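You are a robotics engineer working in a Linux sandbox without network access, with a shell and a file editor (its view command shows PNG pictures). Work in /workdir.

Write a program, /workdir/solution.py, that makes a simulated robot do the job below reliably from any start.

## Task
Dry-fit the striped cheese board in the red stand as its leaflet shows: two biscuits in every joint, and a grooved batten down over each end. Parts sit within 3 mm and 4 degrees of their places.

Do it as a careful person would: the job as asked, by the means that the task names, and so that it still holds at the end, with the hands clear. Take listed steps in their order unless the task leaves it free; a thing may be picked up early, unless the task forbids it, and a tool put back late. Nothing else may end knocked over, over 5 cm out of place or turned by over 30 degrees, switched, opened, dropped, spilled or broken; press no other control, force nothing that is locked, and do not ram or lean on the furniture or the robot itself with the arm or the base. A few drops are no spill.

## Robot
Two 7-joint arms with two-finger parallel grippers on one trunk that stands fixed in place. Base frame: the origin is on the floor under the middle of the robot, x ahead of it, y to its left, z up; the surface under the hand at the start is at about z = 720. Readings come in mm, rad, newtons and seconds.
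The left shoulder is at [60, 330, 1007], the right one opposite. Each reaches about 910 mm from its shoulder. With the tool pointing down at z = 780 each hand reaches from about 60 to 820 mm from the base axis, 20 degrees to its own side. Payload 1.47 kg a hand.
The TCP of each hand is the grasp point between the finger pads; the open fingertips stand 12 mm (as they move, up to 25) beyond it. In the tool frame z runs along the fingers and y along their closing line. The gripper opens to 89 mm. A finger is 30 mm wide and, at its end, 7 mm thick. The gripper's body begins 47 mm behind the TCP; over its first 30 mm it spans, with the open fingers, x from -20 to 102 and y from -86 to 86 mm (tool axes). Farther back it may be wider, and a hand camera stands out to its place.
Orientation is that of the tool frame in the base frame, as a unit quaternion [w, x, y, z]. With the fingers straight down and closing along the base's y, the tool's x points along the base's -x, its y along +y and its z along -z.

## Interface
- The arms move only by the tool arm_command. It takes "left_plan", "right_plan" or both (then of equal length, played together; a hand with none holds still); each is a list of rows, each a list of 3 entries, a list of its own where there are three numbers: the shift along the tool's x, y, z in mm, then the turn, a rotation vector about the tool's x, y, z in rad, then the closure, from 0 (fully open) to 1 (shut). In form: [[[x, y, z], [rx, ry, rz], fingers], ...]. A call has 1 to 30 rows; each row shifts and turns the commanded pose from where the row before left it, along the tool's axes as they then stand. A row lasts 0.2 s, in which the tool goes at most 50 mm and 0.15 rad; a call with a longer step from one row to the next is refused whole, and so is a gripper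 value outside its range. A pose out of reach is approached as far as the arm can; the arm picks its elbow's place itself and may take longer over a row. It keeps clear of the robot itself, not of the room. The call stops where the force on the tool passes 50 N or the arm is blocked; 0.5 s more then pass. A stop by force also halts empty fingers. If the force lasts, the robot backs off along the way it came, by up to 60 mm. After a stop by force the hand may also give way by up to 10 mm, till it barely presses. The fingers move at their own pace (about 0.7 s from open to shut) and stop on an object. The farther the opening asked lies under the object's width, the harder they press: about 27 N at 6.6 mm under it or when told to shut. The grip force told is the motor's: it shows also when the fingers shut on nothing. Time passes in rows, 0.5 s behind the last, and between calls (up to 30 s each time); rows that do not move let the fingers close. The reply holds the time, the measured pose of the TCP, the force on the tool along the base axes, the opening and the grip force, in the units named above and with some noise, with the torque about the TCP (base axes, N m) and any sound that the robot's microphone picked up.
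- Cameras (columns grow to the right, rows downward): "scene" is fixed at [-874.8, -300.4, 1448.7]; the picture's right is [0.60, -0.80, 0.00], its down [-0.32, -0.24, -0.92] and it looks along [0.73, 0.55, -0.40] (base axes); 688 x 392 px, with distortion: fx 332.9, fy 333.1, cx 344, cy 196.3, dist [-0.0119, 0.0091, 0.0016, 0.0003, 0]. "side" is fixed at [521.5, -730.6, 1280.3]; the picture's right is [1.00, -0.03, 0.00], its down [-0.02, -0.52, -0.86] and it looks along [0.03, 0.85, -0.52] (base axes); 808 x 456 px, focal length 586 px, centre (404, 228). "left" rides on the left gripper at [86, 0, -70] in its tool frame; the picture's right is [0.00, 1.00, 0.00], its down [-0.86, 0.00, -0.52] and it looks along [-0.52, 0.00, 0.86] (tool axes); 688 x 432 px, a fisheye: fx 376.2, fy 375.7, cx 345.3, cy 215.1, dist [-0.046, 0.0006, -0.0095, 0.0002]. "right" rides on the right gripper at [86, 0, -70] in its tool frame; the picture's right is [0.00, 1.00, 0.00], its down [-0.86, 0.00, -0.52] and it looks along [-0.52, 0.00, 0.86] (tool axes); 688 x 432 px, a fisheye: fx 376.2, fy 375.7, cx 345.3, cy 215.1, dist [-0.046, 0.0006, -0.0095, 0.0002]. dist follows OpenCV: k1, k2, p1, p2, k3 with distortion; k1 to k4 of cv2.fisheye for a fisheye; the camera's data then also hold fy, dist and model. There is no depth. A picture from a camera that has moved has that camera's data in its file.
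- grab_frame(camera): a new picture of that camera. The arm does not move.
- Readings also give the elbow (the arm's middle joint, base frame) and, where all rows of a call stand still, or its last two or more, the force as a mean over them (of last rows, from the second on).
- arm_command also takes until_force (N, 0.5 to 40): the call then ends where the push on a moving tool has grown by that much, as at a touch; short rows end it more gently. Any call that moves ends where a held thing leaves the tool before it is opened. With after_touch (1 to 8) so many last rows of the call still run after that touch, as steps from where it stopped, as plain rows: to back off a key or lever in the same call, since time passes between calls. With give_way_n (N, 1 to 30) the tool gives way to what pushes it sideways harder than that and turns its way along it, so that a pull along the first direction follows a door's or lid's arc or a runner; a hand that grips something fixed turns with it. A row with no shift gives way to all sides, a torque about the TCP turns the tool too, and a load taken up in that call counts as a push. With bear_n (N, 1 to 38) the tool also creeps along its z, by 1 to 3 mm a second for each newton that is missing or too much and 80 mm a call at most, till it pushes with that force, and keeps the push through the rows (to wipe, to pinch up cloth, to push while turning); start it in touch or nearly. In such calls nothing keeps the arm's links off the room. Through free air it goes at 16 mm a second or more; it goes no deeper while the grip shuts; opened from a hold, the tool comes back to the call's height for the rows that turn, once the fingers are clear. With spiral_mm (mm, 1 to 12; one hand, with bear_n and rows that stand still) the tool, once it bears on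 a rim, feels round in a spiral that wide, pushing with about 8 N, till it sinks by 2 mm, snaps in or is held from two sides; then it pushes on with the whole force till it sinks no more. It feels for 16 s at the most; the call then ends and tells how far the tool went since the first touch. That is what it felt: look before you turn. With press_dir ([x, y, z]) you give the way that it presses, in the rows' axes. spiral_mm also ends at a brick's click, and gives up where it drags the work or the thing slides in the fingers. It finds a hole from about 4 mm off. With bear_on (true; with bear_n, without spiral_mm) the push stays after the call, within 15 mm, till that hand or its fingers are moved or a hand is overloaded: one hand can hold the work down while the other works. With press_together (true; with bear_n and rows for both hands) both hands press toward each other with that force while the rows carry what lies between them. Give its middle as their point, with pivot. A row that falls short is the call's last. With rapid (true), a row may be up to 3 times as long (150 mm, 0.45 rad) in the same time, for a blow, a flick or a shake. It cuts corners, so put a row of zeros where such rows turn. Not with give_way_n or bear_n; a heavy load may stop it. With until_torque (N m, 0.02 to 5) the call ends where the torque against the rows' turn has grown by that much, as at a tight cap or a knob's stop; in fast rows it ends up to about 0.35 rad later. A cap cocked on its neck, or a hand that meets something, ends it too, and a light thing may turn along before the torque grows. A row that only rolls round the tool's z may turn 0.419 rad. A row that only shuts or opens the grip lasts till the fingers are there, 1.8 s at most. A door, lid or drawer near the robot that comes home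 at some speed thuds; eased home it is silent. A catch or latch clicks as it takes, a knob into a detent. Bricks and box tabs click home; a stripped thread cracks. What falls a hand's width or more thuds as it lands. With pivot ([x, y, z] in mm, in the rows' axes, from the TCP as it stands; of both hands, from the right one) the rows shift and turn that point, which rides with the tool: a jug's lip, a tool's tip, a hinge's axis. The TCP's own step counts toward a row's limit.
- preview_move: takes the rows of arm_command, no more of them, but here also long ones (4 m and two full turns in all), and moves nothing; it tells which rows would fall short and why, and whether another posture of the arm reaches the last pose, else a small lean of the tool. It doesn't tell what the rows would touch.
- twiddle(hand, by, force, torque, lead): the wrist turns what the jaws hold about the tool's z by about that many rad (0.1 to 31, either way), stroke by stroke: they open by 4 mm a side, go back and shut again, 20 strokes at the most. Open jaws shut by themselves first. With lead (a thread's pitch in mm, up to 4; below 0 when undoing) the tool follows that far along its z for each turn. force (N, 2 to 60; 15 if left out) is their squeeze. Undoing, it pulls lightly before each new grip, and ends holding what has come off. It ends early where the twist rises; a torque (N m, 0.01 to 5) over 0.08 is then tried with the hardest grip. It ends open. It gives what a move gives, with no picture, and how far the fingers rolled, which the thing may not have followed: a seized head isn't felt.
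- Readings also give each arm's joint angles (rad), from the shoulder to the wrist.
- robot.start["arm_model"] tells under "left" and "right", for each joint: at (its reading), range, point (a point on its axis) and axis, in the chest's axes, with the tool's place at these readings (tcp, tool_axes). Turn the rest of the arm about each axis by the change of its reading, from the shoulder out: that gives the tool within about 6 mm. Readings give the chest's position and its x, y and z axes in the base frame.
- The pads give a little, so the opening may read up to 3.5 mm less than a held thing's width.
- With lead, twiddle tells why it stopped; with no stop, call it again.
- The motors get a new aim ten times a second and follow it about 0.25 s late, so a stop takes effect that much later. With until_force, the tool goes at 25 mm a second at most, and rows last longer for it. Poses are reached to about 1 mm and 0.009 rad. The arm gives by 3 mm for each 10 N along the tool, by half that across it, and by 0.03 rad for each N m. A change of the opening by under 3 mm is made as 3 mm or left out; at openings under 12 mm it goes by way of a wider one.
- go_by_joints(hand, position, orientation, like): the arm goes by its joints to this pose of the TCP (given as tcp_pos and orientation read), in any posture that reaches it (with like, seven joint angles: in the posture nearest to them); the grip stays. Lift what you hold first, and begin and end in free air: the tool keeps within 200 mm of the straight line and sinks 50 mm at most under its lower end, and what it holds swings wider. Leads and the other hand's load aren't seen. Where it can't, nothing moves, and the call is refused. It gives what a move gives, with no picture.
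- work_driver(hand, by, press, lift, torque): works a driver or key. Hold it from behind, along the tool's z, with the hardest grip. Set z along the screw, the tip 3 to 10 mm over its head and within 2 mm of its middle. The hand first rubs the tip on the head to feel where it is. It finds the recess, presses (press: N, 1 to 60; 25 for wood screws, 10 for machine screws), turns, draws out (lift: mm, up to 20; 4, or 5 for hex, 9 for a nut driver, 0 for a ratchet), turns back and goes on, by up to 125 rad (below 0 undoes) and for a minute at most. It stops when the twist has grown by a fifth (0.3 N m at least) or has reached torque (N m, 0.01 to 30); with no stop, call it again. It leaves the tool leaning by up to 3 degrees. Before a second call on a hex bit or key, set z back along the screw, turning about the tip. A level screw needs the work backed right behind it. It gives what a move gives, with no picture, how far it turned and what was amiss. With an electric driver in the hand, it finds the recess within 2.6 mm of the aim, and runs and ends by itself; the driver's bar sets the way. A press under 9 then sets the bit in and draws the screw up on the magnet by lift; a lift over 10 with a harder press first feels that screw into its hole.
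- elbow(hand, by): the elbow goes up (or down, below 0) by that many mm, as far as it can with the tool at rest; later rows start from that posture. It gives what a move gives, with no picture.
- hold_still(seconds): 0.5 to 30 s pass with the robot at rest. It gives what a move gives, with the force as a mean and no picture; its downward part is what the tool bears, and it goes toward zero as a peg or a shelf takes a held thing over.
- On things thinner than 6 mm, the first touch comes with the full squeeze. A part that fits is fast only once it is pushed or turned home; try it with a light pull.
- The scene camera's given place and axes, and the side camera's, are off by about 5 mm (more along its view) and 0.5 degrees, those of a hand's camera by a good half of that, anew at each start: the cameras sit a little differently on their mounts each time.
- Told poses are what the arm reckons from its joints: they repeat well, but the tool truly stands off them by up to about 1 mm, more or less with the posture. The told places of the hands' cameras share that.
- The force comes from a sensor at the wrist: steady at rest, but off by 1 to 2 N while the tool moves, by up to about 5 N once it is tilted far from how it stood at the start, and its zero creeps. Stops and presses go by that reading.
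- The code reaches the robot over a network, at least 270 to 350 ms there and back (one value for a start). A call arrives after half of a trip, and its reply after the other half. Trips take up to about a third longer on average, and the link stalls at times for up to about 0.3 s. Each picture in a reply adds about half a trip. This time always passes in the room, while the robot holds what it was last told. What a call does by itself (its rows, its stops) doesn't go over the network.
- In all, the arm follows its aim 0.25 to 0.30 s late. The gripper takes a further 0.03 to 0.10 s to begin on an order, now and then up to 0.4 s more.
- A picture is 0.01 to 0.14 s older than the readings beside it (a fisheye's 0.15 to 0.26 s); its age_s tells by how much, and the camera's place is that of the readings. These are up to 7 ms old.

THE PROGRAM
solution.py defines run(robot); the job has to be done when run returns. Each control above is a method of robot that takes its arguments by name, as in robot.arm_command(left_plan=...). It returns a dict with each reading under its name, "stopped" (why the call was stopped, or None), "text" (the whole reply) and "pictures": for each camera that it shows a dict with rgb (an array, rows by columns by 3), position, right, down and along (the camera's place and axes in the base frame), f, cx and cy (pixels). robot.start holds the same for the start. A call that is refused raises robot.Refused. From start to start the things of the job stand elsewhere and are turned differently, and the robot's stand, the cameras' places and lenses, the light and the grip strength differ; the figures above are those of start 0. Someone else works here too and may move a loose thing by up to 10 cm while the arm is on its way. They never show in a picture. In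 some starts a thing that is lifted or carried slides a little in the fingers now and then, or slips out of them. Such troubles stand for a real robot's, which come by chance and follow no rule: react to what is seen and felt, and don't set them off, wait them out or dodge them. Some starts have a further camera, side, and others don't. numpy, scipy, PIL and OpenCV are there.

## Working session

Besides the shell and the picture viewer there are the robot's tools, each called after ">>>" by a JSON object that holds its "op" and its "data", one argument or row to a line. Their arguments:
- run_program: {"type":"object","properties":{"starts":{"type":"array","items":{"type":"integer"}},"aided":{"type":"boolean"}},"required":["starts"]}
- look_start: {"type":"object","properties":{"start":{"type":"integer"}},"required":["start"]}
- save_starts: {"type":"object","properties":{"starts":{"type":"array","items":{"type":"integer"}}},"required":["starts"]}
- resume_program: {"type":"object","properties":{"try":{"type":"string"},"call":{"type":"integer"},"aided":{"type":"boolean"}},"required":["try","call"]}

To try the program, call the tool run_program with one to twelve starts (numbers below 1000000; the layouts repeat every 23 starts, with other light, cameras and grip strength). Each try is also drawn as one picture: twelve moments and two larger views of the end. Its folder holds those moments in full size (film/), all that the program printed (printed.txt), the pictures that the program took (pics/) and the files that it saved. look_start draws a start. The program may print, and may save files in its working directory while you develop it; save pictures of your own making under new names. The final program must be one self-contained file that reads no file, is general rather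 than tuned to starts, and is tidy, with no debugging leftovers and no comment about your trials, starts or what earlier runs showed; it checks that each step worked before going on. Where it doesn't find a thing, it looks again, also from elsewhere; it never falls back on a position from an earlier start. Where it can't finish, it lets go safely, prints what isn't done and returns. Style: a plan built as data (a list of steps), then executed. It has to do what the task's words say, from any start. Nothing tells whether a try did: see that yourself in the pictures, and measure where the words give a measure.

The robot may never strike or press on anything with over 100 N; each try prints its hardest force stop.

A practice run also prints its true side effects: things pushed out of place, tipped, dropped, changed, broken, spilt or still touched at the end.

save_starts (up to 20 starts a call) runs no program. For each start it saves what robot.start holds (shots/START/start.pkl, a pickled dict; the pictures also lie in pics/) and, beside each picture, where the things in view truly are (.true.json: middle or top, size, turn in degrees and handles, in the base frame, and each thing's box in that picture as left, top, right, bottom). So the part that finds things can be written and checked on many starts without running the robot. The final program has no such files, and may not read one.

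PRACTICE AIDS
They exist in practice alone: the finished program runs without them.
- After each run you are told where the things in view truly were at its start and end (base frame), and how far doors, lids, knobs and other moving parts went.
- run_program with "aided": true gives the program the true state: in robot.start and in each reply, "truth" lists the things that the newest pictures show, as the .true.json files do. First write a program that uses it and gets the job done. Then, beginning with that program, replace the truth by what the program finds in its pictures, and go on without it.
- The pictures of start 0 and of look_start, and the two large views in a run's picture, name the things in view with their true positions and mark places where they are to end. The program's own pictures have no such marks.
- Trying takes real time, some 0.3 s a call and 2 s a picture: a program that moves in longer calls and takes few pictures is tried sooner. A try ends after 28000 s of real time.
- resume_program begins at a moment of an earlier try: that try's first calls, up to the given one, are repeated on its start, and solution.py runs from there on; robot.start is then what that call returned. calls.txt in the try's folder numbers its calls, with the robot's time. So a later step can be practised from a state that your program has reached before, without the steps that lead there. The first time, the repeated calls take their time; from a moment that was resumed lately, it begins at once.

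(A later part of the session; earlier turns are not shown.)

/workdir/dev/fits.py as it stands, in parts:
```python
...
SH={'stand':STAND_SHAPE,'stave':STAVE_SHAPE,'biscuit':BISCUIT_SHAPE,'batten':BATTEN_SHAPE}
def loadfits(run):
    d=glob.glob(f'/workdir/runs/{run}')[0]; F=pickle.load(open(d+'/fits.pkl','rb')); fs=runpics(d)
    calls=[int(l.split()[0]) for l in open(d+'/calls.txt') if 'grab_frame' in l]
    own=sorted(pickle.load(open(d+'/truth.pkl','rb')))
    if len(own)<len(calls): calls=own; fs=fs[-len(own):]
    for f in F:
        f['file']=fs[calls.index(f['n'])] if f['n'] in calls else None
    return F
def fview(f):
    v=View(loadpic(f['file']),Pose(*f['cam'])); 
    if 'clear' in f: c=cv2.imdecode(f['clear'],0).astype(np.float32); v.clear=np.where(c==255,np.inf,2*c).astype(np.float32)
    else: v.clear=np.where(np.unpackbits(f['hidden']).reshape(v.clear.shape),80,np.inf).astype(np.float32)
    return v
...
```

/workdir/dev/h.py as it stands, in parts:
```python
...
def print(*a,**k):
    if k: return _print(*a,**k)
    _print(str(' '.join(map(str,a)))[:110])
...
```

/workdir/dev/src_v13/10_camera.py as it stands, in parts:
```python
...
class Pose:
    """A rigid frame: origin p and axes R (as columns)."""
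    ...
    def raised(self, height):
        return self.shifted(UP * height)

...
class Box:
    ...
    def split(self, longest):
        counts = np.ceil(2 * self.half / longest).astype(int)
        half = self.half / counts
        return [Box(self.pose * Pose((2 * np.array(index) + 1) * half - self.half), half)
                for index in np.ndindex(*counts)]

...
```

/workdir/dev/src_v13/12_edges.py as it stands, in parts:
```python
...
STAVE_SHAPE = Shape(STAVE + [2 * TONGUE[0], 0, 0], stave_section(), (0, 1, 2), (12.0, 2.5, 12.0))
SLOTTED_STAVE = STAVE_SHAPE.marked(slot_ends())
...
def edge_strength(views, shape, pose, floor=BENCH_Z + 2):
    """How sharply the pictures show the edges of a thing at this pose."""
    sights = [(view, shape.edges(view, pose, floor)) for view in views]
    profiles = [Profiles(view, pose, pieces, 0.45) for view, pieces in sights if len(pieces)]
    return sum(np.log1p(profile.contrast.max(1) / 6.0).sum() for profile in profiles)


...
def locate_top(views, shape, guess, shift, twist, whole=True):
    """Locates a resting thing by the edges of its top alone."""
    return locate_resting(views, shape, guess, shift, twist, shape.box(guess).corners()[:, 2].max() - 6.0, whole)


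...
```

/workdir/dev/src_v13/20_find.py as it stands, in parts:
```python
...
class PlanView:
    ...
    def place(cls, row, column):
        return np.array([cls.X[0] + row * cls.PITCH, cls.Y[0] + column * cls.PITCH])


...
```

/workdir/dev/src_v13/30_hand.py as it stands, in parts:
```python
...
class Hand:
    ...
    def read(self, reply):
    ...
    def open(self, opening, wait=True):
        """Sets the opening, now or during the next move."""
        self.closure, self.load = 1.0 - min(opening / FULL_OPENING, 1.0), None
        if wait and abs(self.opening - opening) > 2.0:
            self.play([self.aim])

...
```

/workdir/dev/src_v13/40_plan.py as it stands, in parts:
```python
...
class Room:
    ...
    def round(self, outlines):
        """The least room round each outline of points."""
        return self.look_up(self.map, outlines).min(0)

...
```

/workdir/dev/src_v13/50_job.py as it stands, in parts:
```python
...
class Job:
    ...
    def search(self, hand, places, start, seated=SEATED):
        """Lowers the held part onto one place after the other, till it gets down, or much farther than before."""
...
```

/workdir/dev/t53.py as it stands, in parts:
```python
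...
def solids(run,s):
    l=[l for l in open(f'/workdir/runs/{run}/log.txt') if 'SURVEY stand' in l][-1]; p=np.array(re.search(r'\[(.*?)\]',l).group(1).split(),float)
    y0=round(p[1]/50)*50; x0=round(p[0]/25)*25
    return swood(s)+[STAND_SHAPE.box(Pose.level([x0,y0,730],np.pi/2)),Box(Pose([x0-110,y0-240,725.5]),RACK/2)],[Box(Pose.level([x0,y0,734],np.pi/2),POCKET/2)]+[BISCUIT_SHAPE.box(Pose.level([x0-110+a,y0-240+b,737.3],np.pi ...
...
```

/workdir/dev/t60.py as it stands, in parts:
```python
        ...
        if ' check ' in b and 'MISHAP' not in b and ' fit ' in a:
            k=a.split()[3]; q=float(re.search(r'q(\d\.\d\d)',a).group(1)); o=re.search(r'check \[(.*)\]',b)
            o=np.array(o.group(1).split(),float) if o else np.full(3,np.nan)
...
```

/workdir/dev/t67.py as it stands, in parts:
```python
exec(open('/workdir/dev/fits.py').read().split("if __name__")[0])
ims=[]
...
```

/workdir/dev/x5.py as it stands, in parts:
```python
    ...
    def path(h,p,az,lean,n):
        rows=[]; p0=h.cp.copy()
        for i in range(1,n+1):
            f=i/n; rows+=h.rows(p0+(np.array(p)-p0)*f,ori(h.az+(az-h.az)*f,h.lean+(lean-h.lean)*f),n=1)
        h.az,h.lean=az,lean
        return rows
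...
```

```bash
cd /workdir; cat > /tmp/hi.py <<'E'
import sys; ARGS=sys.argv[1:]; sys.argv=['x']; __name__='m'
exec(open('/workdir/dev/fits.py').read())
import re
out=[]
runs=sorted(os.path.basename(d) for d in glob.glob('/workdir/runs/03[0-6]_*') if os.path.exists(d+'/fits.pkl'))
for run in runs[int(ARGS[0])::2]:
    try: F=loadfits(run)
    except Exception as e: continue
    checks={int(l.split()[0]) for l in open(f'/workdir/runs/{run}/log.txt') if re.search(r'   check \[',l)}
    done=set()
    for f in F:
        if f['n'] in checks and f['n'] not in done and f['shape'] in('stave','batten') and f['file'] and any(g['n']==f['n'] and g['shape']=='stand' for g in F):
            done.add(f['n']); v=fview(f); place=Pose(*f['guess']); shape=SH[f['shape']]
            marks = SLOTTED_STAVE if shape is STAVE_SHAPE else shape
            r=dict(run=run,file=f['file'],shape=f['shape'])
            for k,g in (('A',place),('B',place.raised(11.0))):
                p,q=locate_top([v],shape,g,(8.,4.,4.),0.03)
                r[k]=np.r_[(p.p-place.p)@place.R*[1,1,0]+[0,0,p.p[2]-place.p[2]],q,edge_strength([v],marks,p,p.p[2]+shape.half[2]-6.0)]
            out.append(r)
pickle.dump(out,open(f'/tmp/hi{ARGS[0]}.pkl','wb'))
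E
time (python3 /tmp/hi.py 0 & python3 /tmp/hi.py 1; wait); python3 - <<'E'
import pickle,numpy as np
np.set_printoptions(precision=1,suppress=True,linewidth=170)
R=pickle.load(open('/tmp/hi0.pkl','rb'))+pickle.load(open('/tmp/hi1.pkl','rb'))
for s in('stave','batten'):
    Q=[r for r in R if r['shape']==s]; A=np.array([r['A'] for r in Q]); B=np.array([r['B'] for r in Q])
    print(s,len(Q),'zA',np.percentile(A[:,2],[0,1,50,99,100]),'zB',np.percentile(B[:,2],[0,10,50,90,100]),'ratio',np.percentile(B[:,4]/A[:,4],[50,90,99,100]).round(2).tolist())
    for r in Q:
        if r['B'][4]>0.93*r['A'][4] and r['B'][2]>4: print('  ',r['file'][14:],r['A'],r['B'])
E
```

```text
stave 320 zA [-2.6 -1.7 -0.1  1.2  1.9] zB [ 7.8  9.3 11.6 13.1 14.5] ratio [0.84, 0.89, 0.94, 0.99]
   035_start88/pics/339_left.png [-2.6  1.9 -0.3  1.  54.2] [ 7.8 -0.6  9.6  0.7 50.8]
   030_start47/pics/232_right.png [ 2.1 -2.7  0.1  1.  78.2] [-2.8 -0.4 10.2  0.7 73. ]
   031_start54/pics/042_left.png [ 7.5  0.3  0.1  0.6 83.8] [ 1.3 -0.6  9.8  0.7 81.6]
   031_start54/pics/045_left.png [ 7.7  0.6 -0.1  0.8 47.2] [ 2.3 -1.5  9.6  0.8 44.3]
   031_start54/pics/060_left.png [ 8.1  4.2 -0.   0.4 45.9] [ 1.7  3.5 10.9  0.6 45.3]
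   031_start54/pics/062_left.png [ 7.6  1.4  0.3  0.7 35.4] [ 2.1 -0.9 10.3  0.7 33.5]
   031_start62/pics/344_left.png [ 2.2  1.7 -0.   0.7 48.6] [-2.6 -0.4  9.6  0.7 45.5]
   032_start57/pics/510_right.png [-1.8 -0.9 -0.3  1.  38.1] [-7.5  1.2  9.5  0.5 36.1]
batten 273 zA [-2.4 -2.1 -0.1  1.8  2.1] zB [ 4.9  5.4  5.9  7.5 14. ] ratio [1.0, 1.01, 1.01, 1.01]
   030_start25/pics/329_right.png [ 0.5 -0.9 -1.4  1.  70.2] [-2.  -0.9  5.3  0.8 70.2]
   030_start25/pics/377_left.png [ 0.2  0.7 -0.6  1.  70.7] [-0.8  0.7  5.8  0.9 70.5]
   030_start25/pics/380_right.png [-1.8 -0.2 -0.5  1.  68.6] [-4.2 -0.3  5.5  0.9 69. ]
   030_start25/pics/382_right.png [-1.7 -1.2 -0.3  1.  57.4] [-4.   0.5  5.6  0.9 57.7]
   030_start25/pics/386_left.png [-0.6  0.6  1.3  1.  70.2] [-1.4  0.6  5.9  1.  70.3]
   030_start29/pics/404_right.png [ 1.7 -0.6 -1.4  1.  65.8] [ 0.4 -0.5  6.1  0.8 65.8]
   030_start29/pics/472_left.png [ 0.5 -0.7  1.3  1.  64.2] [-0.2 -0.7  5.8  0.9 64.4]
   030_start29/pics/476_right.png [-3.1 -0.8 -0.5  1.  62.2] [-4.3 -0.8  6.1  0.8 62.7]
   030_start29/pics/478_right.png [-3.1 -1.2  0.1  1.  54. ] [-4.1  0.7  6.6  0.9 54. ]
   030_start29/pics/490_right.png [ 1.3 -0.9 -1.4  1.  64.9] [-0.1 -0.9  6.9  0.8 64.2]
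   030_start29/pics/493_left.png [-0.6 -0.5 -0.3  1.  63.8] [-1.5 -0.5  5.4  0.9 64.1]
   030_start39/pics/319_right.png [ 1.8 -0.7  0.6  1.  66.8] [ 0.  -0.7  5.   1.  67. ]
   030_start39/pics/321_right.png [ 2.3 -1.3 -1.1  1.  58.8] [-0.7  1.1  6.8  0.8 58. ]
   030_start39/pics/334_right.png [ 0.7 -1.  -0.9  1.  64.9] [-1.8 -0.9  5.4  0.9 65.2]
   030_start39/pics/373_left.png [ 0.9 -0.1  0.5  1.  66.4] [-0.1 -0.1  5.3  0.9 66.7]
   030_start39/pics/377_right.png [ 3.3 -0.3 -1.5  1.  65.2] [ 0.4 -0.3  6.3  0.8 64.7]
   030_start39/pics/379_right.png [ 0.5 -1.  -1.2  1.  58.8] [-2.6  1.6  7.   0.8 57.9]
   030_start39/pics/382_left.png [ 0.5 -0.1 -0.6  1.  66.1] [-0.6 -0.   5.6  0.9 66.6]
   030_start45/pics/319_right.png [ 1.6 -0.2 -1.3  1.  67.2] [ 0.4 -0.2  5.7  0.9 67.7]
   030_start45/pics/437_left.png [-0.2  0.3  0.9  1.  67.2] [-1.   0.3  5.6  0.9 67.4]
   030_start45/pics/440_right.png [-0.1 -0.2  1.3  1.  68. ] [-0.8 -0.2  5.7  1.  68.3]
   030_start45/pics/443_left.png [ 0.6  0.2 -1.5  1.  68.8] [-0.7  0.2  5.8  0.8 69.2]
   030_start48/pics/316_right.png [ 1.  -1.2  1.6  1.  62.3] [-0.6 -1.2  5.8  1.  62.4]
   030_start48/pics/352_left.png [-1.  -0.2  1.2  1.  64.6] [-1.7 -0.2  5.6  1.  64.7]
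   030_start48/pics/355_right.png [ 1.  -0.4  0.9  1.  65.8] [-0.9 -0.4  5.3  1.  65.9]
   031_start51/pics/316_right.png [ 0.4 -0.8 -1.4  1.  62.9] [-0.8 -0.8  5.8  0.8 63.3]
   031_start51/pics/358_left.png [ 0.7  1.5  0.8  1.  65.9] [-0.2  1.5  6.6  0.8 65.4]
   031_start51/pics/361_right.png [ 0.2 -0.2 -2.   1.  63.1] [-1.1 -0.1  5.5  0.8 63.6]
   031_start51/pics/364_left.png [-0.1  1.4 -0.7  1.  69. ] [-1.3  1.3  6.9  0.8 68.7]
   031_start53/pics/367_right.png [-0.  -0.6  0.5  1.  69.4] [-2.1 -0.6  5.7  1.  69.5]
   031_start53/pics/446_left.png [ 2.1  0.5  0.4  1.  67.3] [ 1.2  0.4  6.6  0.9 66.8]
   031_start53/pics/448_left.png [ 1.1  1.5 -0.4  1.  58.3] [ 0.1 -0.8  9.5  0.6 55.4]
   031_start53/pics/451_right.png [ 0.7 -0.4 -0.5  1.  67.8] [-1.6 -0.4  5.6  0.9 67.8]
   031_start53/pics/454_left.png [ 1.6  0.4 -0.5  1.  66.1] [ 0.5  0.4  6.   0.9 66.3]
   031_start55/pics/316_right.png [ 0.1  1.3 -1.   1.  64.5] [-1.1  1.2  6.   0.8 65.1]
   031_start55/pics/353_left.png [ 1.3 -0.4  1.2  1.  69.7] [ 0.5 -0.4  6.5  0.8 69. ]
   031_start55/pics/356_right.png [-2.4  0.9  1.1  1.  65.3] [-3.1  0.9  6.2  0.8 64.9]
   031_start55/pics/358_right.png [-1.6  0.2 -0.6  1.  56.5] [-2.6  2.1  6.3  0.9 56.5]
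   031_start55/pics/361_left.png [ 2.  -0.  -1.1  0.9 67.2] [ 0.8  0.   6.2  0.8 67.3]
   031_start55/pics/364_left.png [ 1.8  0.  -0.4  1.  57.8] [ 0.7 -1.7  5.9  0.9 57.4]
   031_start57/pics/527_right.png [ 0.4 -0.  -1.8  1.  54.5] [-0.8 -0.   5.7  0.8 54.8]
   031_start57/pics/677_left.png [ 0.1  0.8  1.3  1.  66.8] [-1.7  0.7  6.1  0.8 66.5]
   031_start57/pics/703_right.png [-0.3 -2.4 -0.6  0.4 25.7] [-2.7 -3.4 10.3  0.1 24.2]
   031_start57/pics/706_left.png [ 0.1  0.7  1.2  1.  64.9] [-1.5  0.7  5.5  1.  65. ]
   031_start59/pics/506_right.png [ 0.7  0.6  1.   1.  64.8] [ 0.2  0.6  6.2  0.8 64.2]
   031_start59/pics/539_left.png [-0.2  0.9  0.   0.8 66. ] [-1.   0.9  5.1  0.8 66.3]
   031_start59/pics/542_right.png [ 0.7  0.2 -2.4  1.  64. ] [-0.4  0.2  5.9  0.8 63.7]
   031_start59/pics/545_left.png [-0.5  0.9  1.1  1.  66.9] [-1.3  0.9  6.1  1.  67. ]
   031_start61/pics/315_right.png [ 2.4 -0.  -0.2  1.  68. ] [-0.1  0.1  5.9  0.9 68.2]
   031_start61/pics/318_right.png [ 2.5 -1.1 -0.1  1.  60.1] [-0.2  1.   6.2  0.9 60.4]
   031_start61/pics/330_right.png [ 1.1  0.2 -0.4  1.  68.4] [-1.4  0.2  5.4  1.  68.8]
   031_start61/pics/367_left.png [-0.3  0.3  1.   1.  66.4] [-1.   0.3  6.   0.8 66.4]
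   031_start61/pics/370_right.png [-0.9  0.8  0.9  1.  68.7] [-2.7  0.8  5.4  1.  68.8]
   031_start61/pics/373_left.png [-0.   0.4 -0.4  0.9 67.7] [-0.9  0.4  5.5  0.9 67.8]
   032_start54/pics/341_right.png [ 0.4 -0.4  1.8  1.  70.6] [-0.4 -0.4  5.9  1.  70.8]
   032_start54/pics/378_left.png [-0.8  0.4  1.1  0.9 65.6] [-1.6  0.4  5.6  0.9 65.9]
   032_start54/pics/381_right.png [-3.4 -0.3  1.1  1.  69.6] [-4.1 -0.3  5.6  1.  69.9]
   032_start54/pics/383_right.png [-3.7 -1.2 -1.1  1.  59.8] [-4.8  1.1  7.   0.9 60. ]
   032_start54/pics/396_right.png [ 1.2 -0.4  1.5  1.  69.1] [ 0.5 -0.3  5.9  1.  69.2]
   032_start54/pics/399_left.png [-0.3  0.1  0.6  1.  67.6] [-1.1  0.2  5.6  1.  67.8]
   032_start63/pics/327_right.png [ 0.6 -0.8 -0.6  1.  63.6] [-0.4 -0.8  6.2  0.8 63.6]
   032_start63/pics/363_left.png [ 0.2  0.3 -0.3  1.  62.9] [-0.7  0.3  5.6  0.9 63.2]
   032_start63/pics/367_right.png [-0.4 -1.3  0.7  1.  67.2] [-0.9 -1.3  5.9  0.8 66.2]
   032_start63/pics/370_left.png [ 0.6  0.2 -0.4  1.  61.2] [-0.6  0.3  5.9  0.9 61.7]
   032_start67/pics/325_right.png [ 0.6 -1.3  1.   1.  61.9] [-0.3 -1.3  5.6  1.  62.1]
   032_start67/pics/365_right.png [ 0.8 -1.1 -0.9  1.  61.3] [-0.4 -1.2  5.9  0.8 61.8]
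   032_start67/pics/368_left.png [ 0.5  0.4 -1.3  0.9 62.8] [-0.5  0.3  6.1  0.8 62.1]
   032_start69/pics/376_right.png [ 0.4  0.   1.1  1.  66.3] [-0.3  0.1  5.9  1.  66.2]
   032_start69/pics/414_left.png [-0.5  0.2  1.7  1.  69.6] [-1.3  0.2  5.7  1.  69.7]
   032_start69/pics/417_right.png [ 0.8 -0.3  0.9  1.  69. ] [ 0.2 -0.2  6.7  0.8 68. ]
   032_start69/pics/421_left.png [-0.5  0.4  1.3  1.  69.3] [-1.2  0.4  6.   0.9 69.3]
   032_start71/pics/303_right.png [ 0.4 -0.6 -1.   1.  62. ] [-2.1 -0.6  5.5  0.9 62.1]
   032_start71/pics/339_left.png [ 0.   0.1  1.4  1.  67.7] [-0.6  0.1  6.5  0.6 66.9]
   032_start71/pics/343_right.png [ 1.9 -0.9 -1.1  1.  63.4] [-0.6 -0.9  5.4  0.9 63.4]
   032_start71/pics/345_right.png [-0.1 -1.7 -2.   1.  53.2] [-3.3  0.9  6.8  0.8 52.1]
   032_start71/pics/348_left.png [ 1.9  0.3 -0.5  0.9 66.2] [ 0.8  0.4  5.4  0.9 66.6]
   032_start71/pics/350_left.png [ 1.1  1.  -0.8  0.9 58.9] [ 0.2 -1.4  7.7  0.7 57.5]
   033_start66/pics/400_left.png [-0.   0.6  1.2  1.  68.5] [-0.5  0.7  6.6  0.8 68.1]
   033_start66/pics/402_left.png [-0.   0.6  0.3  1.  68.4] [-0.8  0.7  6.2  0.8 68.2]
   035_start73/pics/315_right.png [-0.3 -0.4 -0.3  1.  63.5] [-2.8 -0.4  6.2  0.9 63.9]
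   035_start73/pics/351_left.png [ 0.   0.6 -0.7  1.  64.5] [-1.   0.5  5.8  0.9 64.8]
   035_start73/pics/354_right.png [-0.1 -0.5 -1.4  1.  65.5] [-2.9 -0.4  6.2  0.8 65.5]
   035_start73/pics/358_left.png [ 0.1  0.7  0.3  1.  63.8] [-0.8  0.7  5.5  1.  64. ]
   035_start75/pics/315_right.png [ 2.2  0.3 -1.7  1.  62.6] [ 0.9  0.3  6.   0.8 62.8]
   035_start75/pics/317_right.png [ 1.5 -0.  -0.2  1.  52.3] [ 0.3  1.9  6.5  0.9 52.5]
   035_start75/pics/356_left.png [ 0.6 -0.5  0.1  1.  68.1] [-0.3 -0.4  5.2  0.9 68.4]
   035_start75/pics/360_right.png [ 0.5  0.3  0.7  1.  64.2] [-0.2  0.4  5.4  0.9 64.3]
   035_start75/pics/363_left.png [ 0.8 -0.5 -1.3  0.9 69.6] [-0.3 -0.5  5.9  0.8 69. ]
   035_start77/pics/316_right.png [ 0.4 -0.2 -0.2  1.  65.2] [-0.4 -0.2  5.   1.  65.5]
   035_start77/pics/356_left.png [ 0.5  0.2  1.4  1.  67.7] [-0.2  0.3  5.9  0.9 67.6]
   035_start77/pics/359_right.png [ 0.5 -0.1 -0.8  1.  68.4] [-0.5 -0.1  5.6  0.8 68.9]
   035_start77/pics/362_left.png [ 0.3  0.1 -0.5  1.  65.4] [-0.7  0.2  5.7  0.8 65.9]
   035_start79/pics/321_right.png [ 0.9  0.  -1.6  1.  62.6] [-0.3  0.2  6.   0.8 62.7]
   035_start79/pics/360_right.png [-0.1 -0.1 -1.   1.  62.5] [-1.2 -0.   6.4  0.8 61.9]
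   035_start79/pics/364_left.png [-0.  -0.1  0.5  1.  66. ] [-0.9 -0.   6.   0.9 66. ]
   035_start92/pics/337_right.png [-0.2 -0.5  1.4  1.  62.3] [-0.8 -0.5  6.5  0.8 61.9]
   035_start92/pics/373_left.png [-0.4 -0.2  1.4  0.9 63.4] [-1.1 -0.3  5.8  0.9 63.5]
   035_start92/pics/376_right.png [-0.5 -0.3  0.   1.  61.3] [-1.2 -0.3  6.3  0.8 61.1]
   035_start92/pics/379_left.png [-0.7 -0.1  1.6  0.9 65.2] [-1.4 -0.1  5.8  0.9 65.5]
   036_start111/pics/486_right.png [ 1.5 -0.9 -0.   1.  58.5] [-2.8  1.4  5.8  0.9 58.9]
   036_start82/pics/535_right.png [ 0.5 -0.5 -1.8  1.  57.7] [-0.7 -0.6  5.7  0.8 58.1]
   036_start82/pics/574_left.png [ 0.5  0.3  0.8  0.8 61.2] [-0.2  0.3  7.   0.8 60.4]
   036_start82/pics/577_right.png [ 0.4 -0.6  0.5  1.  58. ] [-0.3 -0.7  6.3  0.8 57.9]
   036_start82/pics/580_left.png [-0.1  0.5  0.8  0.9 61.2] [-0.8  0.4  6.   0.9 61.2]
   036_start84/pics/389_right.png [ 0.4  0.5  1.   1.  67.8] [-1.3  0.5  5.4  1.  67.9]
   036_start84/pics/469_left.png [-0.1  0.3  1.3  1.  65. ] [-0.8  0.3  6.1  1.  65.2]
   036_start84/pics/472_right.png [ 0.5  0.1 -1.   1.  69.8] [-2.   0.1  5.6  0.9 69.3]
   036_start84/pics/476_left.png [ 0.9  0.3 -0.4  0.9 63.3] [ 0.   0.4  5.6  0.8 63.7]
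   036_start86/pics/307_right.png [ 0.2  0.2  0.5  1.  69.7] [-0.6  0.3  5.7  0.9 69.7]
   036_start86/pics/343_left.png [-0.2 -0.1 -1.3  1.  72.5] [-1.3 -0.2  5.5  0.9 72.7]
   036_start86/pics/346_right.png [-0.6  0.   1.6  1.  71.7] [-1.3  0.   6.   0.9 71.5]
   036_start86/pics/349_left.png [ 0.4  0.1  1.2  1.  71. ] [-0.3  0.1  6.8  0.8 70.7]
   036_start90/pics/326_right.png [ 2.7 -0.4 -1.3  1.  60.5] [ 1.4 -0.4  5.8  0.8 61. ]
   036_start90/pics/328_right.png [ 1.8 -1.1 -0.6  1.  51.4] [ 0.6  0.8  5.9  0.9 51.8]
   036_start90/pics/341_right.png [ 0.8 -0.8  1.4  1.  60.6] [-0.  -0.7  5.8  1.  60.8]
   036_start90/pics/376_left.png [ 1.8  0.7  0.6  1.  63.7] [ 1.   0.7  6.   0.8 63. ]
   036_start90/pics/381_right.png [-0.6 -0.2  1.2  1.  64.6] [-1.3 -0.3  5.9  0.8 64.4]
   036_start90/pics/385_left.png [ 1.8  0.9  0.   1.  62.8] [ 0.9  0.9  5.9  0.8 61.8]
   036_start90/pics/387_left.png [ 1.   1.1 -1.2  1.  51.9] [-0.4 -1.   6.7  0.8 52.1]
   036_start93/pics/315_right.png [ 0.5 -0.4 -0.8  1.  69.9] [-0.7 -0.5  6.   0.8 69.9]
   036_start93/pics/353_left.png [ 0.9 -0.4  0.8  1.  66.9] [ 0.1 -0.3  6.3  0.9 67.3]
   036_start93/pics/356_right.png [-1.4 -0.6 -0.6  1.  70.4] [-2.2 -0.6  4.9  1.  70.7]
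   036_start93/pics/359_left.png [ 1.3 -0.2  0.4  1.  66.4] [ 0.4 -0.2  6.5  0.9 66.8]
   030_start27/pics/302_right.png [ 1.4 -1.1 -0.8  1.  64.1] [-1.1 -1.2  5.4  0.9 64.3]
   030_start27/pics/383_left.png [-0.4  0.6 -0.9  1.  61.8] [-1.4  0.6  5.7  0.9 62.2]
   030_start27/pics/386_right.png [ 0.9 -1.  -0.6  1.  63.6] [-1.5 -1.1  5.5  0.9 64. ]
   030_start27/pics/390_left.png [-0.9  0.9  1.3  1.  64.8] [-1.6  0.8  5.5  1.  65. ]
   030_start35/pics/317_right.png [ 1.  -1.4 -0.7  1.  63.4] [-0.1 -1.6  5.6  0.9 63.8]
   030_start35/pics/365_left.png [-1.1  0.2  1.4  0.9 69.5] [-1.8  0.2  5.3  0.9 69.6]
   030_start35/pics/368_right.png [-2.1 -0.5  0.   1.  62.3] [-3.  -0.6  6.   0.9 62.7]
   030_start35/pics/370_right.png [-2.4 -2.4 -1.4  1.  46.3] [-4.8  0.7  9.2  0.6 43.2]
   030_start35/pics/383_right.png [ 1.7 -0.7  0.6  1.  64.3] [ 0.9 -0.7  5.3  1.  64.5]
   030_start35/pics/386_left.png [-0.9 -0.8 -0.   1.  70.6] [-1.8 -0.7  5.6  0.9 70.4]
   030_start44/pics/321_right.png [ 0.8  1.   1.5  1.  62. ] [ 0.1  0.9  5.6  1.  62.1]
   030_start44/pics/358_left.png [-0.2  0.2  0.1  1.  65.3] [-1.1  0.2  5.2  1.  65.5]
   030_start44/pics/361_right.png [ 0.  -0.1  0.6  1.  62. ] [-0.8 -0.1  5.4  1.  62.1]
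   030_start44/pics/364_left.png [ 0.1  0.6 -1.   1.  62.8] [-0.9  0.6  6.   0.9 62.9]
   030_start47/pics/332_right.png [ 1.1 -0.5  2.1  1.  62.6] [ 0.4 -0.5  6.   1.  62.7]
   030_start47/pics/369_left.png [ 0.1  0.5  1.9  0.9 62.8] [-0.5  0.5  6.3  0.9 62.6]
   030_start47/pics/372_right.png [ 1.  -0.   0.1  1.  62.5] [ 0.1  0.1  5.6  1.  62.9]
   030_start47/pics/375_left.png [-0.2  0.6  1.3  1.  65.4] [-0.8  0.5  6.7  0.8 64.7]
   030_start50/pics/314_right.png [-0.3 -1.3 -0.4  1.  68.2] [-2.6 -1.2  5.5  1.  68.5]
   030_start50/pics/348_left.png [ 0.8 -0.6 -1.   0.9 59.5] [-0.3 -0.6  5.6  0.9 60. ]
   030_start50/pics/352_right.png [ 0.3 -0.3 -1.3  1.  67.9] [-2.3 -0.3  5.5  0.9 67.9]
   030_start50/pics/355_left.png [ 0.3 -0.6  1.   0.9 61.2] [-0.6 -0.6  5.6  0.9 61.5]
   031_start52/pics/351_right.png [ 0.2 -0.9  0.5  1.  64.8] [-0.6 -0.9  5.4  1.  65.1]
   031_start52/pics/387_left.png [-0.1  0.2  1.1  0.6 66.4] [-0.7  0.2  6.8  0.8 65.7]
   031_start52/pics/390_right.png [ 0.4 -0.9  0.5  1.  65.5] [-0.4 -0.9  6.1  0.9 65.2]
   031_start52/pics/394_left.png [ 0.1 -0.2  1.3  1.  66.3] [-0.5 -0.1  7.   0.8 65.5]
   031_start54/pics/443_right.png [ 0.9 -0.4  1.4  1.  71. ] [ 0.1 -0.4  5.8  1.  71.2]
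   031_start54/pics/523_left.png [ 0.7 -0.1  0.3  1.  67.9] [-0.2 -0.1  5.3  0.9 68.1]
   031_start54/pics/526_right.png [-0.7 -0.3  0.8  1.  70.6] [-1.5 -0.4  5.4  1.  70.9]
   031_start54/pics/529_left.png [ 0.  -0.1  1.4  1.  65.3] [-0.8 -0.1  5.9  1.  65.6]
   031_start56/pics/329_right.png [ 0.5 -0.4  1.   1.  59.7] [-0.2 -0.3  5.9  0.9 59.8]
   031_start56/pics/365_left.png [ 0.2 -0.1  0.2  0.8 65.8] [-0.5 -0.1  6.8  0.8 65.1]
   031_start56/pics/368_right.png [ 0.2 -0.9  0.8  1.  58.5] [-0.5 -0.9  5.7  1.  58.7]
   031_start56/pics/371_left.png [ 0.2 -0.3 -1.2  1.  64. ] [-0.9 -0.2  6.1  0.8 63.8]
   031_start58/pics/334_right.png [ 1.3 -0.3  1.7  1.  69. ] [ 0.4 -0.4  5.8  0.9 68.9]
   031_start58/pics/369_left.png [ 1.2  0.5 -1.2  1.  61.6] [-0.1  0.5  6.   0.8 62. ]
   031_start58/pics/372_right.png [ 0.4 -0.7  1.   1.  69. ] [-0.3 -0.7  5.9  0.9 68.7]
   031_start58/pics/376_left.png [ 0.6  0.1  0.5  0.8 61.5] [-0.2 -0.   7.2  0.8 61.1]
   031_start60/pics/313_right.png [ 1.9 -0.  -0.6  1.  67.6] [ 0.8  0.   5.7  0.9 67.9]
   031_start60/pics/315_right.png [ 1.3 -0.9 -0.6  1.  54.9] [ 0.2  1.1  6.2  0.9 55.2]
   031_start60/pics/352_left.png [ 1.8  0.3 -0.7  0.8 65.9] [ 0.7  0.3  5.5  0.8 66.4]
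   031_start60/pics/354_left.png [ 1.5  1.8 -1.   1.  57.5] [ 0.2 -0.2  6.4  0.8 57.3]
   031_start60/pics/357_right.png [-0.9 -0.2  0.4  1.  67.8] [-1.8 -0.2  5.8  1.  68.1]
   031_start60/pics/360_left.png [ 1.   0.3  0.7  1.  67.3] [ 0.2  0.4  6.1  0.8 66.7]
   031_start62/pics/380_right.png [ 1.2 -0.3 -0.9  1.  66.7] [-1.4 -0.3  5.9  0.9 66.7]
   031_start62/pics/414_left.png [ 0.2  0.3  1.4  0.9 65.5] [-0.4  0.3  6.2  0.8 65.5]
   031_start62/pics/417_right.png [ 0.3  0.   0.6  1.  66.3] [-1.6  0.1  5.4  1.  66.2]
   031_start62/pics/421_left.png [ 0.4  0.4  1.4  0.8 64.4] [-0.2  0.5  6.6  0.8 64.1]
   032_start64/pics/359_right.png [-0.  -0.8 -0.8  1.  68.2] [-1.1 -0.7  5.6  0.9 68.4]
   032_start64/pics/396_left.png [-0.1  0.2  0.1  1.  63.9] [-1.   0.2  5.   1.  64.1]
   032_start64/pics/399_right.png [-0.7 -0.1 -0.9  1.  67.2] [-1.8 -0.1  5.6  0.9 67.5]
   032_start64/pics/403_left.png [-0.5  0.2  0.7  1.  64.5] [-1.4  0.2  5.8  1.  64.8]
   032_start66/pics/349_right.png [ 0.2 -0.2  1.4  1.  74.9] [-0.4 -0.2  6.   0.9 74.8]
   032_start66/pics/741_left.png [ 1.   0.8 -0.2  1.  67.5] [-0.   0.9  5.8  0.9 67.7]
   032_start66/pics/856_right.png [ 2.  -0.3 -0.3  1.  72.8] [ 0.9 -0.3  5.9  0.9 73.2]
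   032_start66/pics/858_right.png [ 2.  -0.3 -0.6  1.  62.7] [ 1.   1.7  6.5  0.9 62.4]
   032_start66/pics/870_right.png [-0.5 -0.7  1.9  1.  74.6] [-1.1 -0.7  5.9  1.  74.8]
   032_start66/pics/873_left.png [-2.8  1.3  0.6  1.  70. ] [-3.7  0.9 10.1  0.6 66.2]
   032_start66/pics/875_left.png [-2.8  2.  -0.9  1.  61.2] [-3.9  0.1  6.4  0.8 61.4]
   032_start66/pics/888_left.png [ 0.6  1.6 -0.7  1.  70. ] [-0.5  1.8  8.   0.8 68.8]
   032_start68/pics/526_right.png [ 1.3 -0.9  0.3  1.  61.5] [ 0.4 -0.9  5.6  1.  61.8]
   032_start68/pics/583_left.png [ 0.7  0.5  0.   1.  65.7] [-0.1  0.5  5.2  0.9 65.6]
   032_start68/pics/587_right.png [-0.6 -0.9 -1.   1.  65.8] [-1.6 -1.   5.9  0.9 65.9]
   032_start68/pics/590_left.png [ 1.1  0.4  0.8  0.9 68. ] [ 0.4  0.3  5.1  0.9 68.1]
   032_start70/pics/322_right.png [ 0.4 -0.9 -1.9  1.  71.1] [-0.8 -0.9  5.4  0.8 71.2]
   032_start70/pics/362_left.png [ 1.1  0.4  1.4  1.  70.8] [ 0.5  0.3  7.1  1.  70.3]
   032_start70/pics/365_right.png [ 1.  -0.6 -1.9  1.  68. ] [-0.1 -0.6  6.1  0.8 67. ]
   032_start70/pics/368_left.png [ 0.7  0.7 -0.3  1.  70.7] [-0.2  0.7  7.5  0.8 69.8]
   034_start57/pics/598_right.png [ 0.  -0.4  0.9  1.  57.5] [-0.8 -0.3  5.9  0.9 57.3]
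   034_start57/pics/659_left.png [ 0.   0.2  0.1  1.  65.6] [-1.9  0.2  5.3  1.  65.7]
   034_start57/pics/662_right.png [-0.8 -0.5  0.1  1.  59.3] [-1.5 -0.5  6.2  0.8 58.6]
   034_start57/pics/665_left.png [ 0.4  0.3 -0.1  1.  66.7] [-1.9  0.3  6.   0.9 66.8]
   035_start74/pics/404_right.png [ 1.9 -0.3 -0.4  1.  66. ] [ 0.8 -0.3  5.6  0.9 66.4]
   035_start74/pics/406_right.png [ 1.5 -0.4 -1.4  1.  56.2] [ 0.2  1.6  6.3  0.8 56.4]
   035_start76/pics/326_right.png [ 0.3  0.3 -0.6  1.  66.7] [-2.1  0.3  5.2  1.  67. ]
   035_start76/pics/363_left.png [ 1.1 -0.2  0.6  1.  65.8] [ 0.4 -0.2  5.9  0.6 65.5]
   035_start76/pics/367_right.png [-1.4  0.3  0.7  1.  65.9] [-3.2  0.4  5.9  0.8 65.1]
   035_start76/pics/370_left.png [ 1.1  0.1  1.3  0.9 63.8] [ 0.6  0.1  7.3  0.8 63.2]
   035_start78/pics/342_right.png [-0.1  0.2  1.8  1.  73.1] [-0.8  0.2  5.7  1.  73.2]
   035_start78/pics/477_left.png [ 0.8 -0.   0.   1.  68.3] [-0.3  0.1  5.8  0.9 68.6]
   035_start78/pics/480_right.png [-1.1  0.3  0.7  1.  70.8] [-1.8  0.4  5.2  1.  71.1]
   035_start78/pics/483_left.png [ 0.1  0.2 -0.2  1.  68.7] [-0.9  0.3  5.6  0.9 69. ]
   035_start80/pics/325_right.png [-0.3  0.2 -1.6  1.  65.2] [-1.5  0.1  5.9  0.9 65.6]
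   035_start80/pics/370_right.png [ 0.9  0.2 -1.1  1.  64.9] [-0.3  0.1  5.8  0.9 65.3]
   035_start80/pics/373_left.png [ 0.2  1.4 -0.6  1.  72.4] [-2.4  1.4  6.1  0.8 71.5]
   035_start89/pics/386_right.png [ 2.5 -0.6 -1.   1.  56.2] [ 1.4  1.4  6.1  0.9 55.9]
   035_start89/pics/398_right.png [ 0.3  0.5 -2.2  1.  63.9] [-0.9  0.5  6.   0.8 63.4]
   035_start89/pics/431_left.png [ 1.7 -0.6 -1.1  0.8 63.1] [ 0.5 -0.5  6.   0.6 63.5]
   035_start89/pics/434_right.png [-1.2  0.5 -1.5  1.  66.1] [-2.2  0.6  5.9  0.8 66.3]
   035_start89/pics/437_left.png [ 0.7 -0.5  0.8  1.  63.9] [-0.2 -0.4  5.8  1.  64.1]
   035_start95/pics/351_right.png [ 0.9 -0.  -0.9  1.  56.7] [-0.3  0.   6.4  0.8 57.1]
   035_start95/pics/390_left.png [ 1.2 -0.  -0.6  1.  67.1] [-1.2 -0.   5.5  0.9 67.2]
   035_start95/pics/394_right.png [-2.8 -0.   1.6  1.  58. ] [-3.4 -0.   5.9  1.  58.1]
   035_start95/pics/396_right.png [-3.3 -1.  -0.5  1.  46.9] [-4.3  1.1  6.8  0.8 46.7]
   035_start95/pics/408_right.png [ 0.5 -0.4 -0.6  1.  56.7] [-0.7 -0.4  5.9  0.9 57.1]
   035_start95/pics/411_left.png [ 0.  -0.3  1.   1.  67.8] [-1.8 -0.3  5.8  1.  67.8]
   036_start81/pics/318_right.png [-0.1 -0.5 -0.7  1.  59.6] [-1.1 -0.5  6.   0.9 59.8]
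   036_start81/pics/354_left.png [ 0.1 -0.2  1.6  0.9 60.8] [-0.6 -0.2  6.1  0.9 60.4]
   036_start81/pics/357_right.png [-1.9 -0.3  1.3  1.  59.6] [-2.5 -0.2  5.7  0.9 59.7]
   036_start81/pics/359_right.png [-1.3 -1.5  0.1  1.  52.2] [-2.2  0.1  5.9  0.9 52.4]
   036_start81/pics/363_left.png [-1.  -0.3  1.6  0.9 60.4] [-1.7 -0.3  5.9  0.9 60.5]
   036_start83/pics/334_right.png [-0.8  0.1  0.4  1.  67.8] [-1.6  0.   5.9  0.9 67.7]
   036_start83/pics/520_left.png [ 2.3 -1.8 -0.6  1.  61.2] [ 1.1 -1.7  6.4  0.8 61.5]
   036_start83/pics/522_left.png [ 1.2 -1.  -1.5  1.  52. ] [-0.2 -3.2  6.8  0.9 52.3]
   036_start83/pics/525_right.png [-6.9 -0.8 -0.3  1.  64.5] [-7.7 -0.9  5.4  0.9 64.9]
   036_start83/pics/540_right.png [ 0.2 -0.8 -1.6  1.  65.9] [-0.9 -0.8  5.5  0.8 66.3]
   036_start83/pics/543_left.png [ 1.9 -0.2 -1.5  1.  63.1] [ 0.6 -0.1  5.9  0.9 63.5]
   036_start83/pics/545_left.png [ 1.1  0.3 -2.3  1.  51.8] [-0.2 -2.3  7.4  0.8 51.3]
   036_start85/pics/413_right.png [ 2.2 -0.9  1.   1.  63.3] [ 0.3 -0.9  6.   0.8 63. ]
   036_start85/pics/415_right.png [ 2.8 -1.3 -0.9  1.  53.8] [ 0.   0.8  6.2  0.9 53.9]
   036_start85/pics/428_right.png [ 2.  -0.8 -1.3  1.  63.9] [-0.6 -0.8  5.3  0.9 64. ]
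   036_start85/pics/430_right.png [ 1.5 -1.7 -0.6  1.  53.5] [-1.   0.3  5.9  0.9 53.9]
   036_start85/pics/469_left.png [ 0.5  0.2  0.9  1.  59.7] [-0.4  0.2  6.   0.9 59.8]
   036_start85/pics/472_right.png [-0.9 -0.5  1.1  1.  63.1] [-2.5 -0.5  5.3  1.  63.2]
   036_start85/pics/475_left.png [ 0.7 -0.   0.1  1.  59.2] [-0.3 -0.   6.2  0.9 59.5]
   036_start87/pics/312_right.png [ 0.3 -1.2  0.2  1.  66. ] [-0.5 -1.1  5.6  0.9 66.1]
   036_start87/pics/348_left.png [ 1.4 -0.3 -0.9  1.  60.4] [ 0.3 -0.2  5.9  0.9 60.8]
   036_start87/pics/352_right.png [ 0.1 -1.  -1.9  1.  67.8] [-1.  -1.   6.2  0.8 67.4]
   036_start87/pics/355_left.png [ 1.3 -0.1 -0.6  1.  60.9] [ 0.2 -0.   6.2  0.9 61.2]
   036_start91/pics/422_right.png [ 1.3 -0.9 -1.5  1.  62.9] [ 0.1 -0.9  6.1  0.8 63. ]
   036_start91/pics/458_left.png [ 1.  -0.2 -0.2  0.8 65. ] [ 0.1 -0.1  5.5  0.8 65. ]
   036_start91/pics/461_right.png [-0.6 -0.9 -1.5  1.  65.3] [-1.7 -0.9  6.5  0.8 64.9]
   036_start91/pics/464_left.png [ 1.4 -0.1 -0.1  0.9 64.1] [ 0.4 -0.   6.   0.9 64.4]
   036_start94/pics/314_right.png [ 2.  -0.5 -0.7  1.  62.6] [-0.7 -0.5  5.8  0.8 63.1]
   036_start94/pics/316_right.png [ 2.  -1.5 -1.4  0.9 50.2] [-1.1  0.8  6.4  0.8 50.4]
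   036_start94/pics/329_right.png [ 0.2 -0.4 -0.4  1.  61.5] [-2.3 -0.4  6.   0.9 61.8]
   036_start94/pics/365_left.png [-0.3  0.1 -0.9  0.9 65.2] [-1.3  0.1  6.2  0.9 65.6]
   036_start94/pics/368_right.png [-1.7 -0.7  0.9  1.  63.1] [-3.5 -0.7  5.7  1.  63.2]
   036_start94/pics/371_left.png [-0.9 -0.1  1.5  1.  65.8] [-1.4 -0.1  5.8  1.  65.8]
real	1m14.924s
user	2m27.288s
sys	0m0.772s
```

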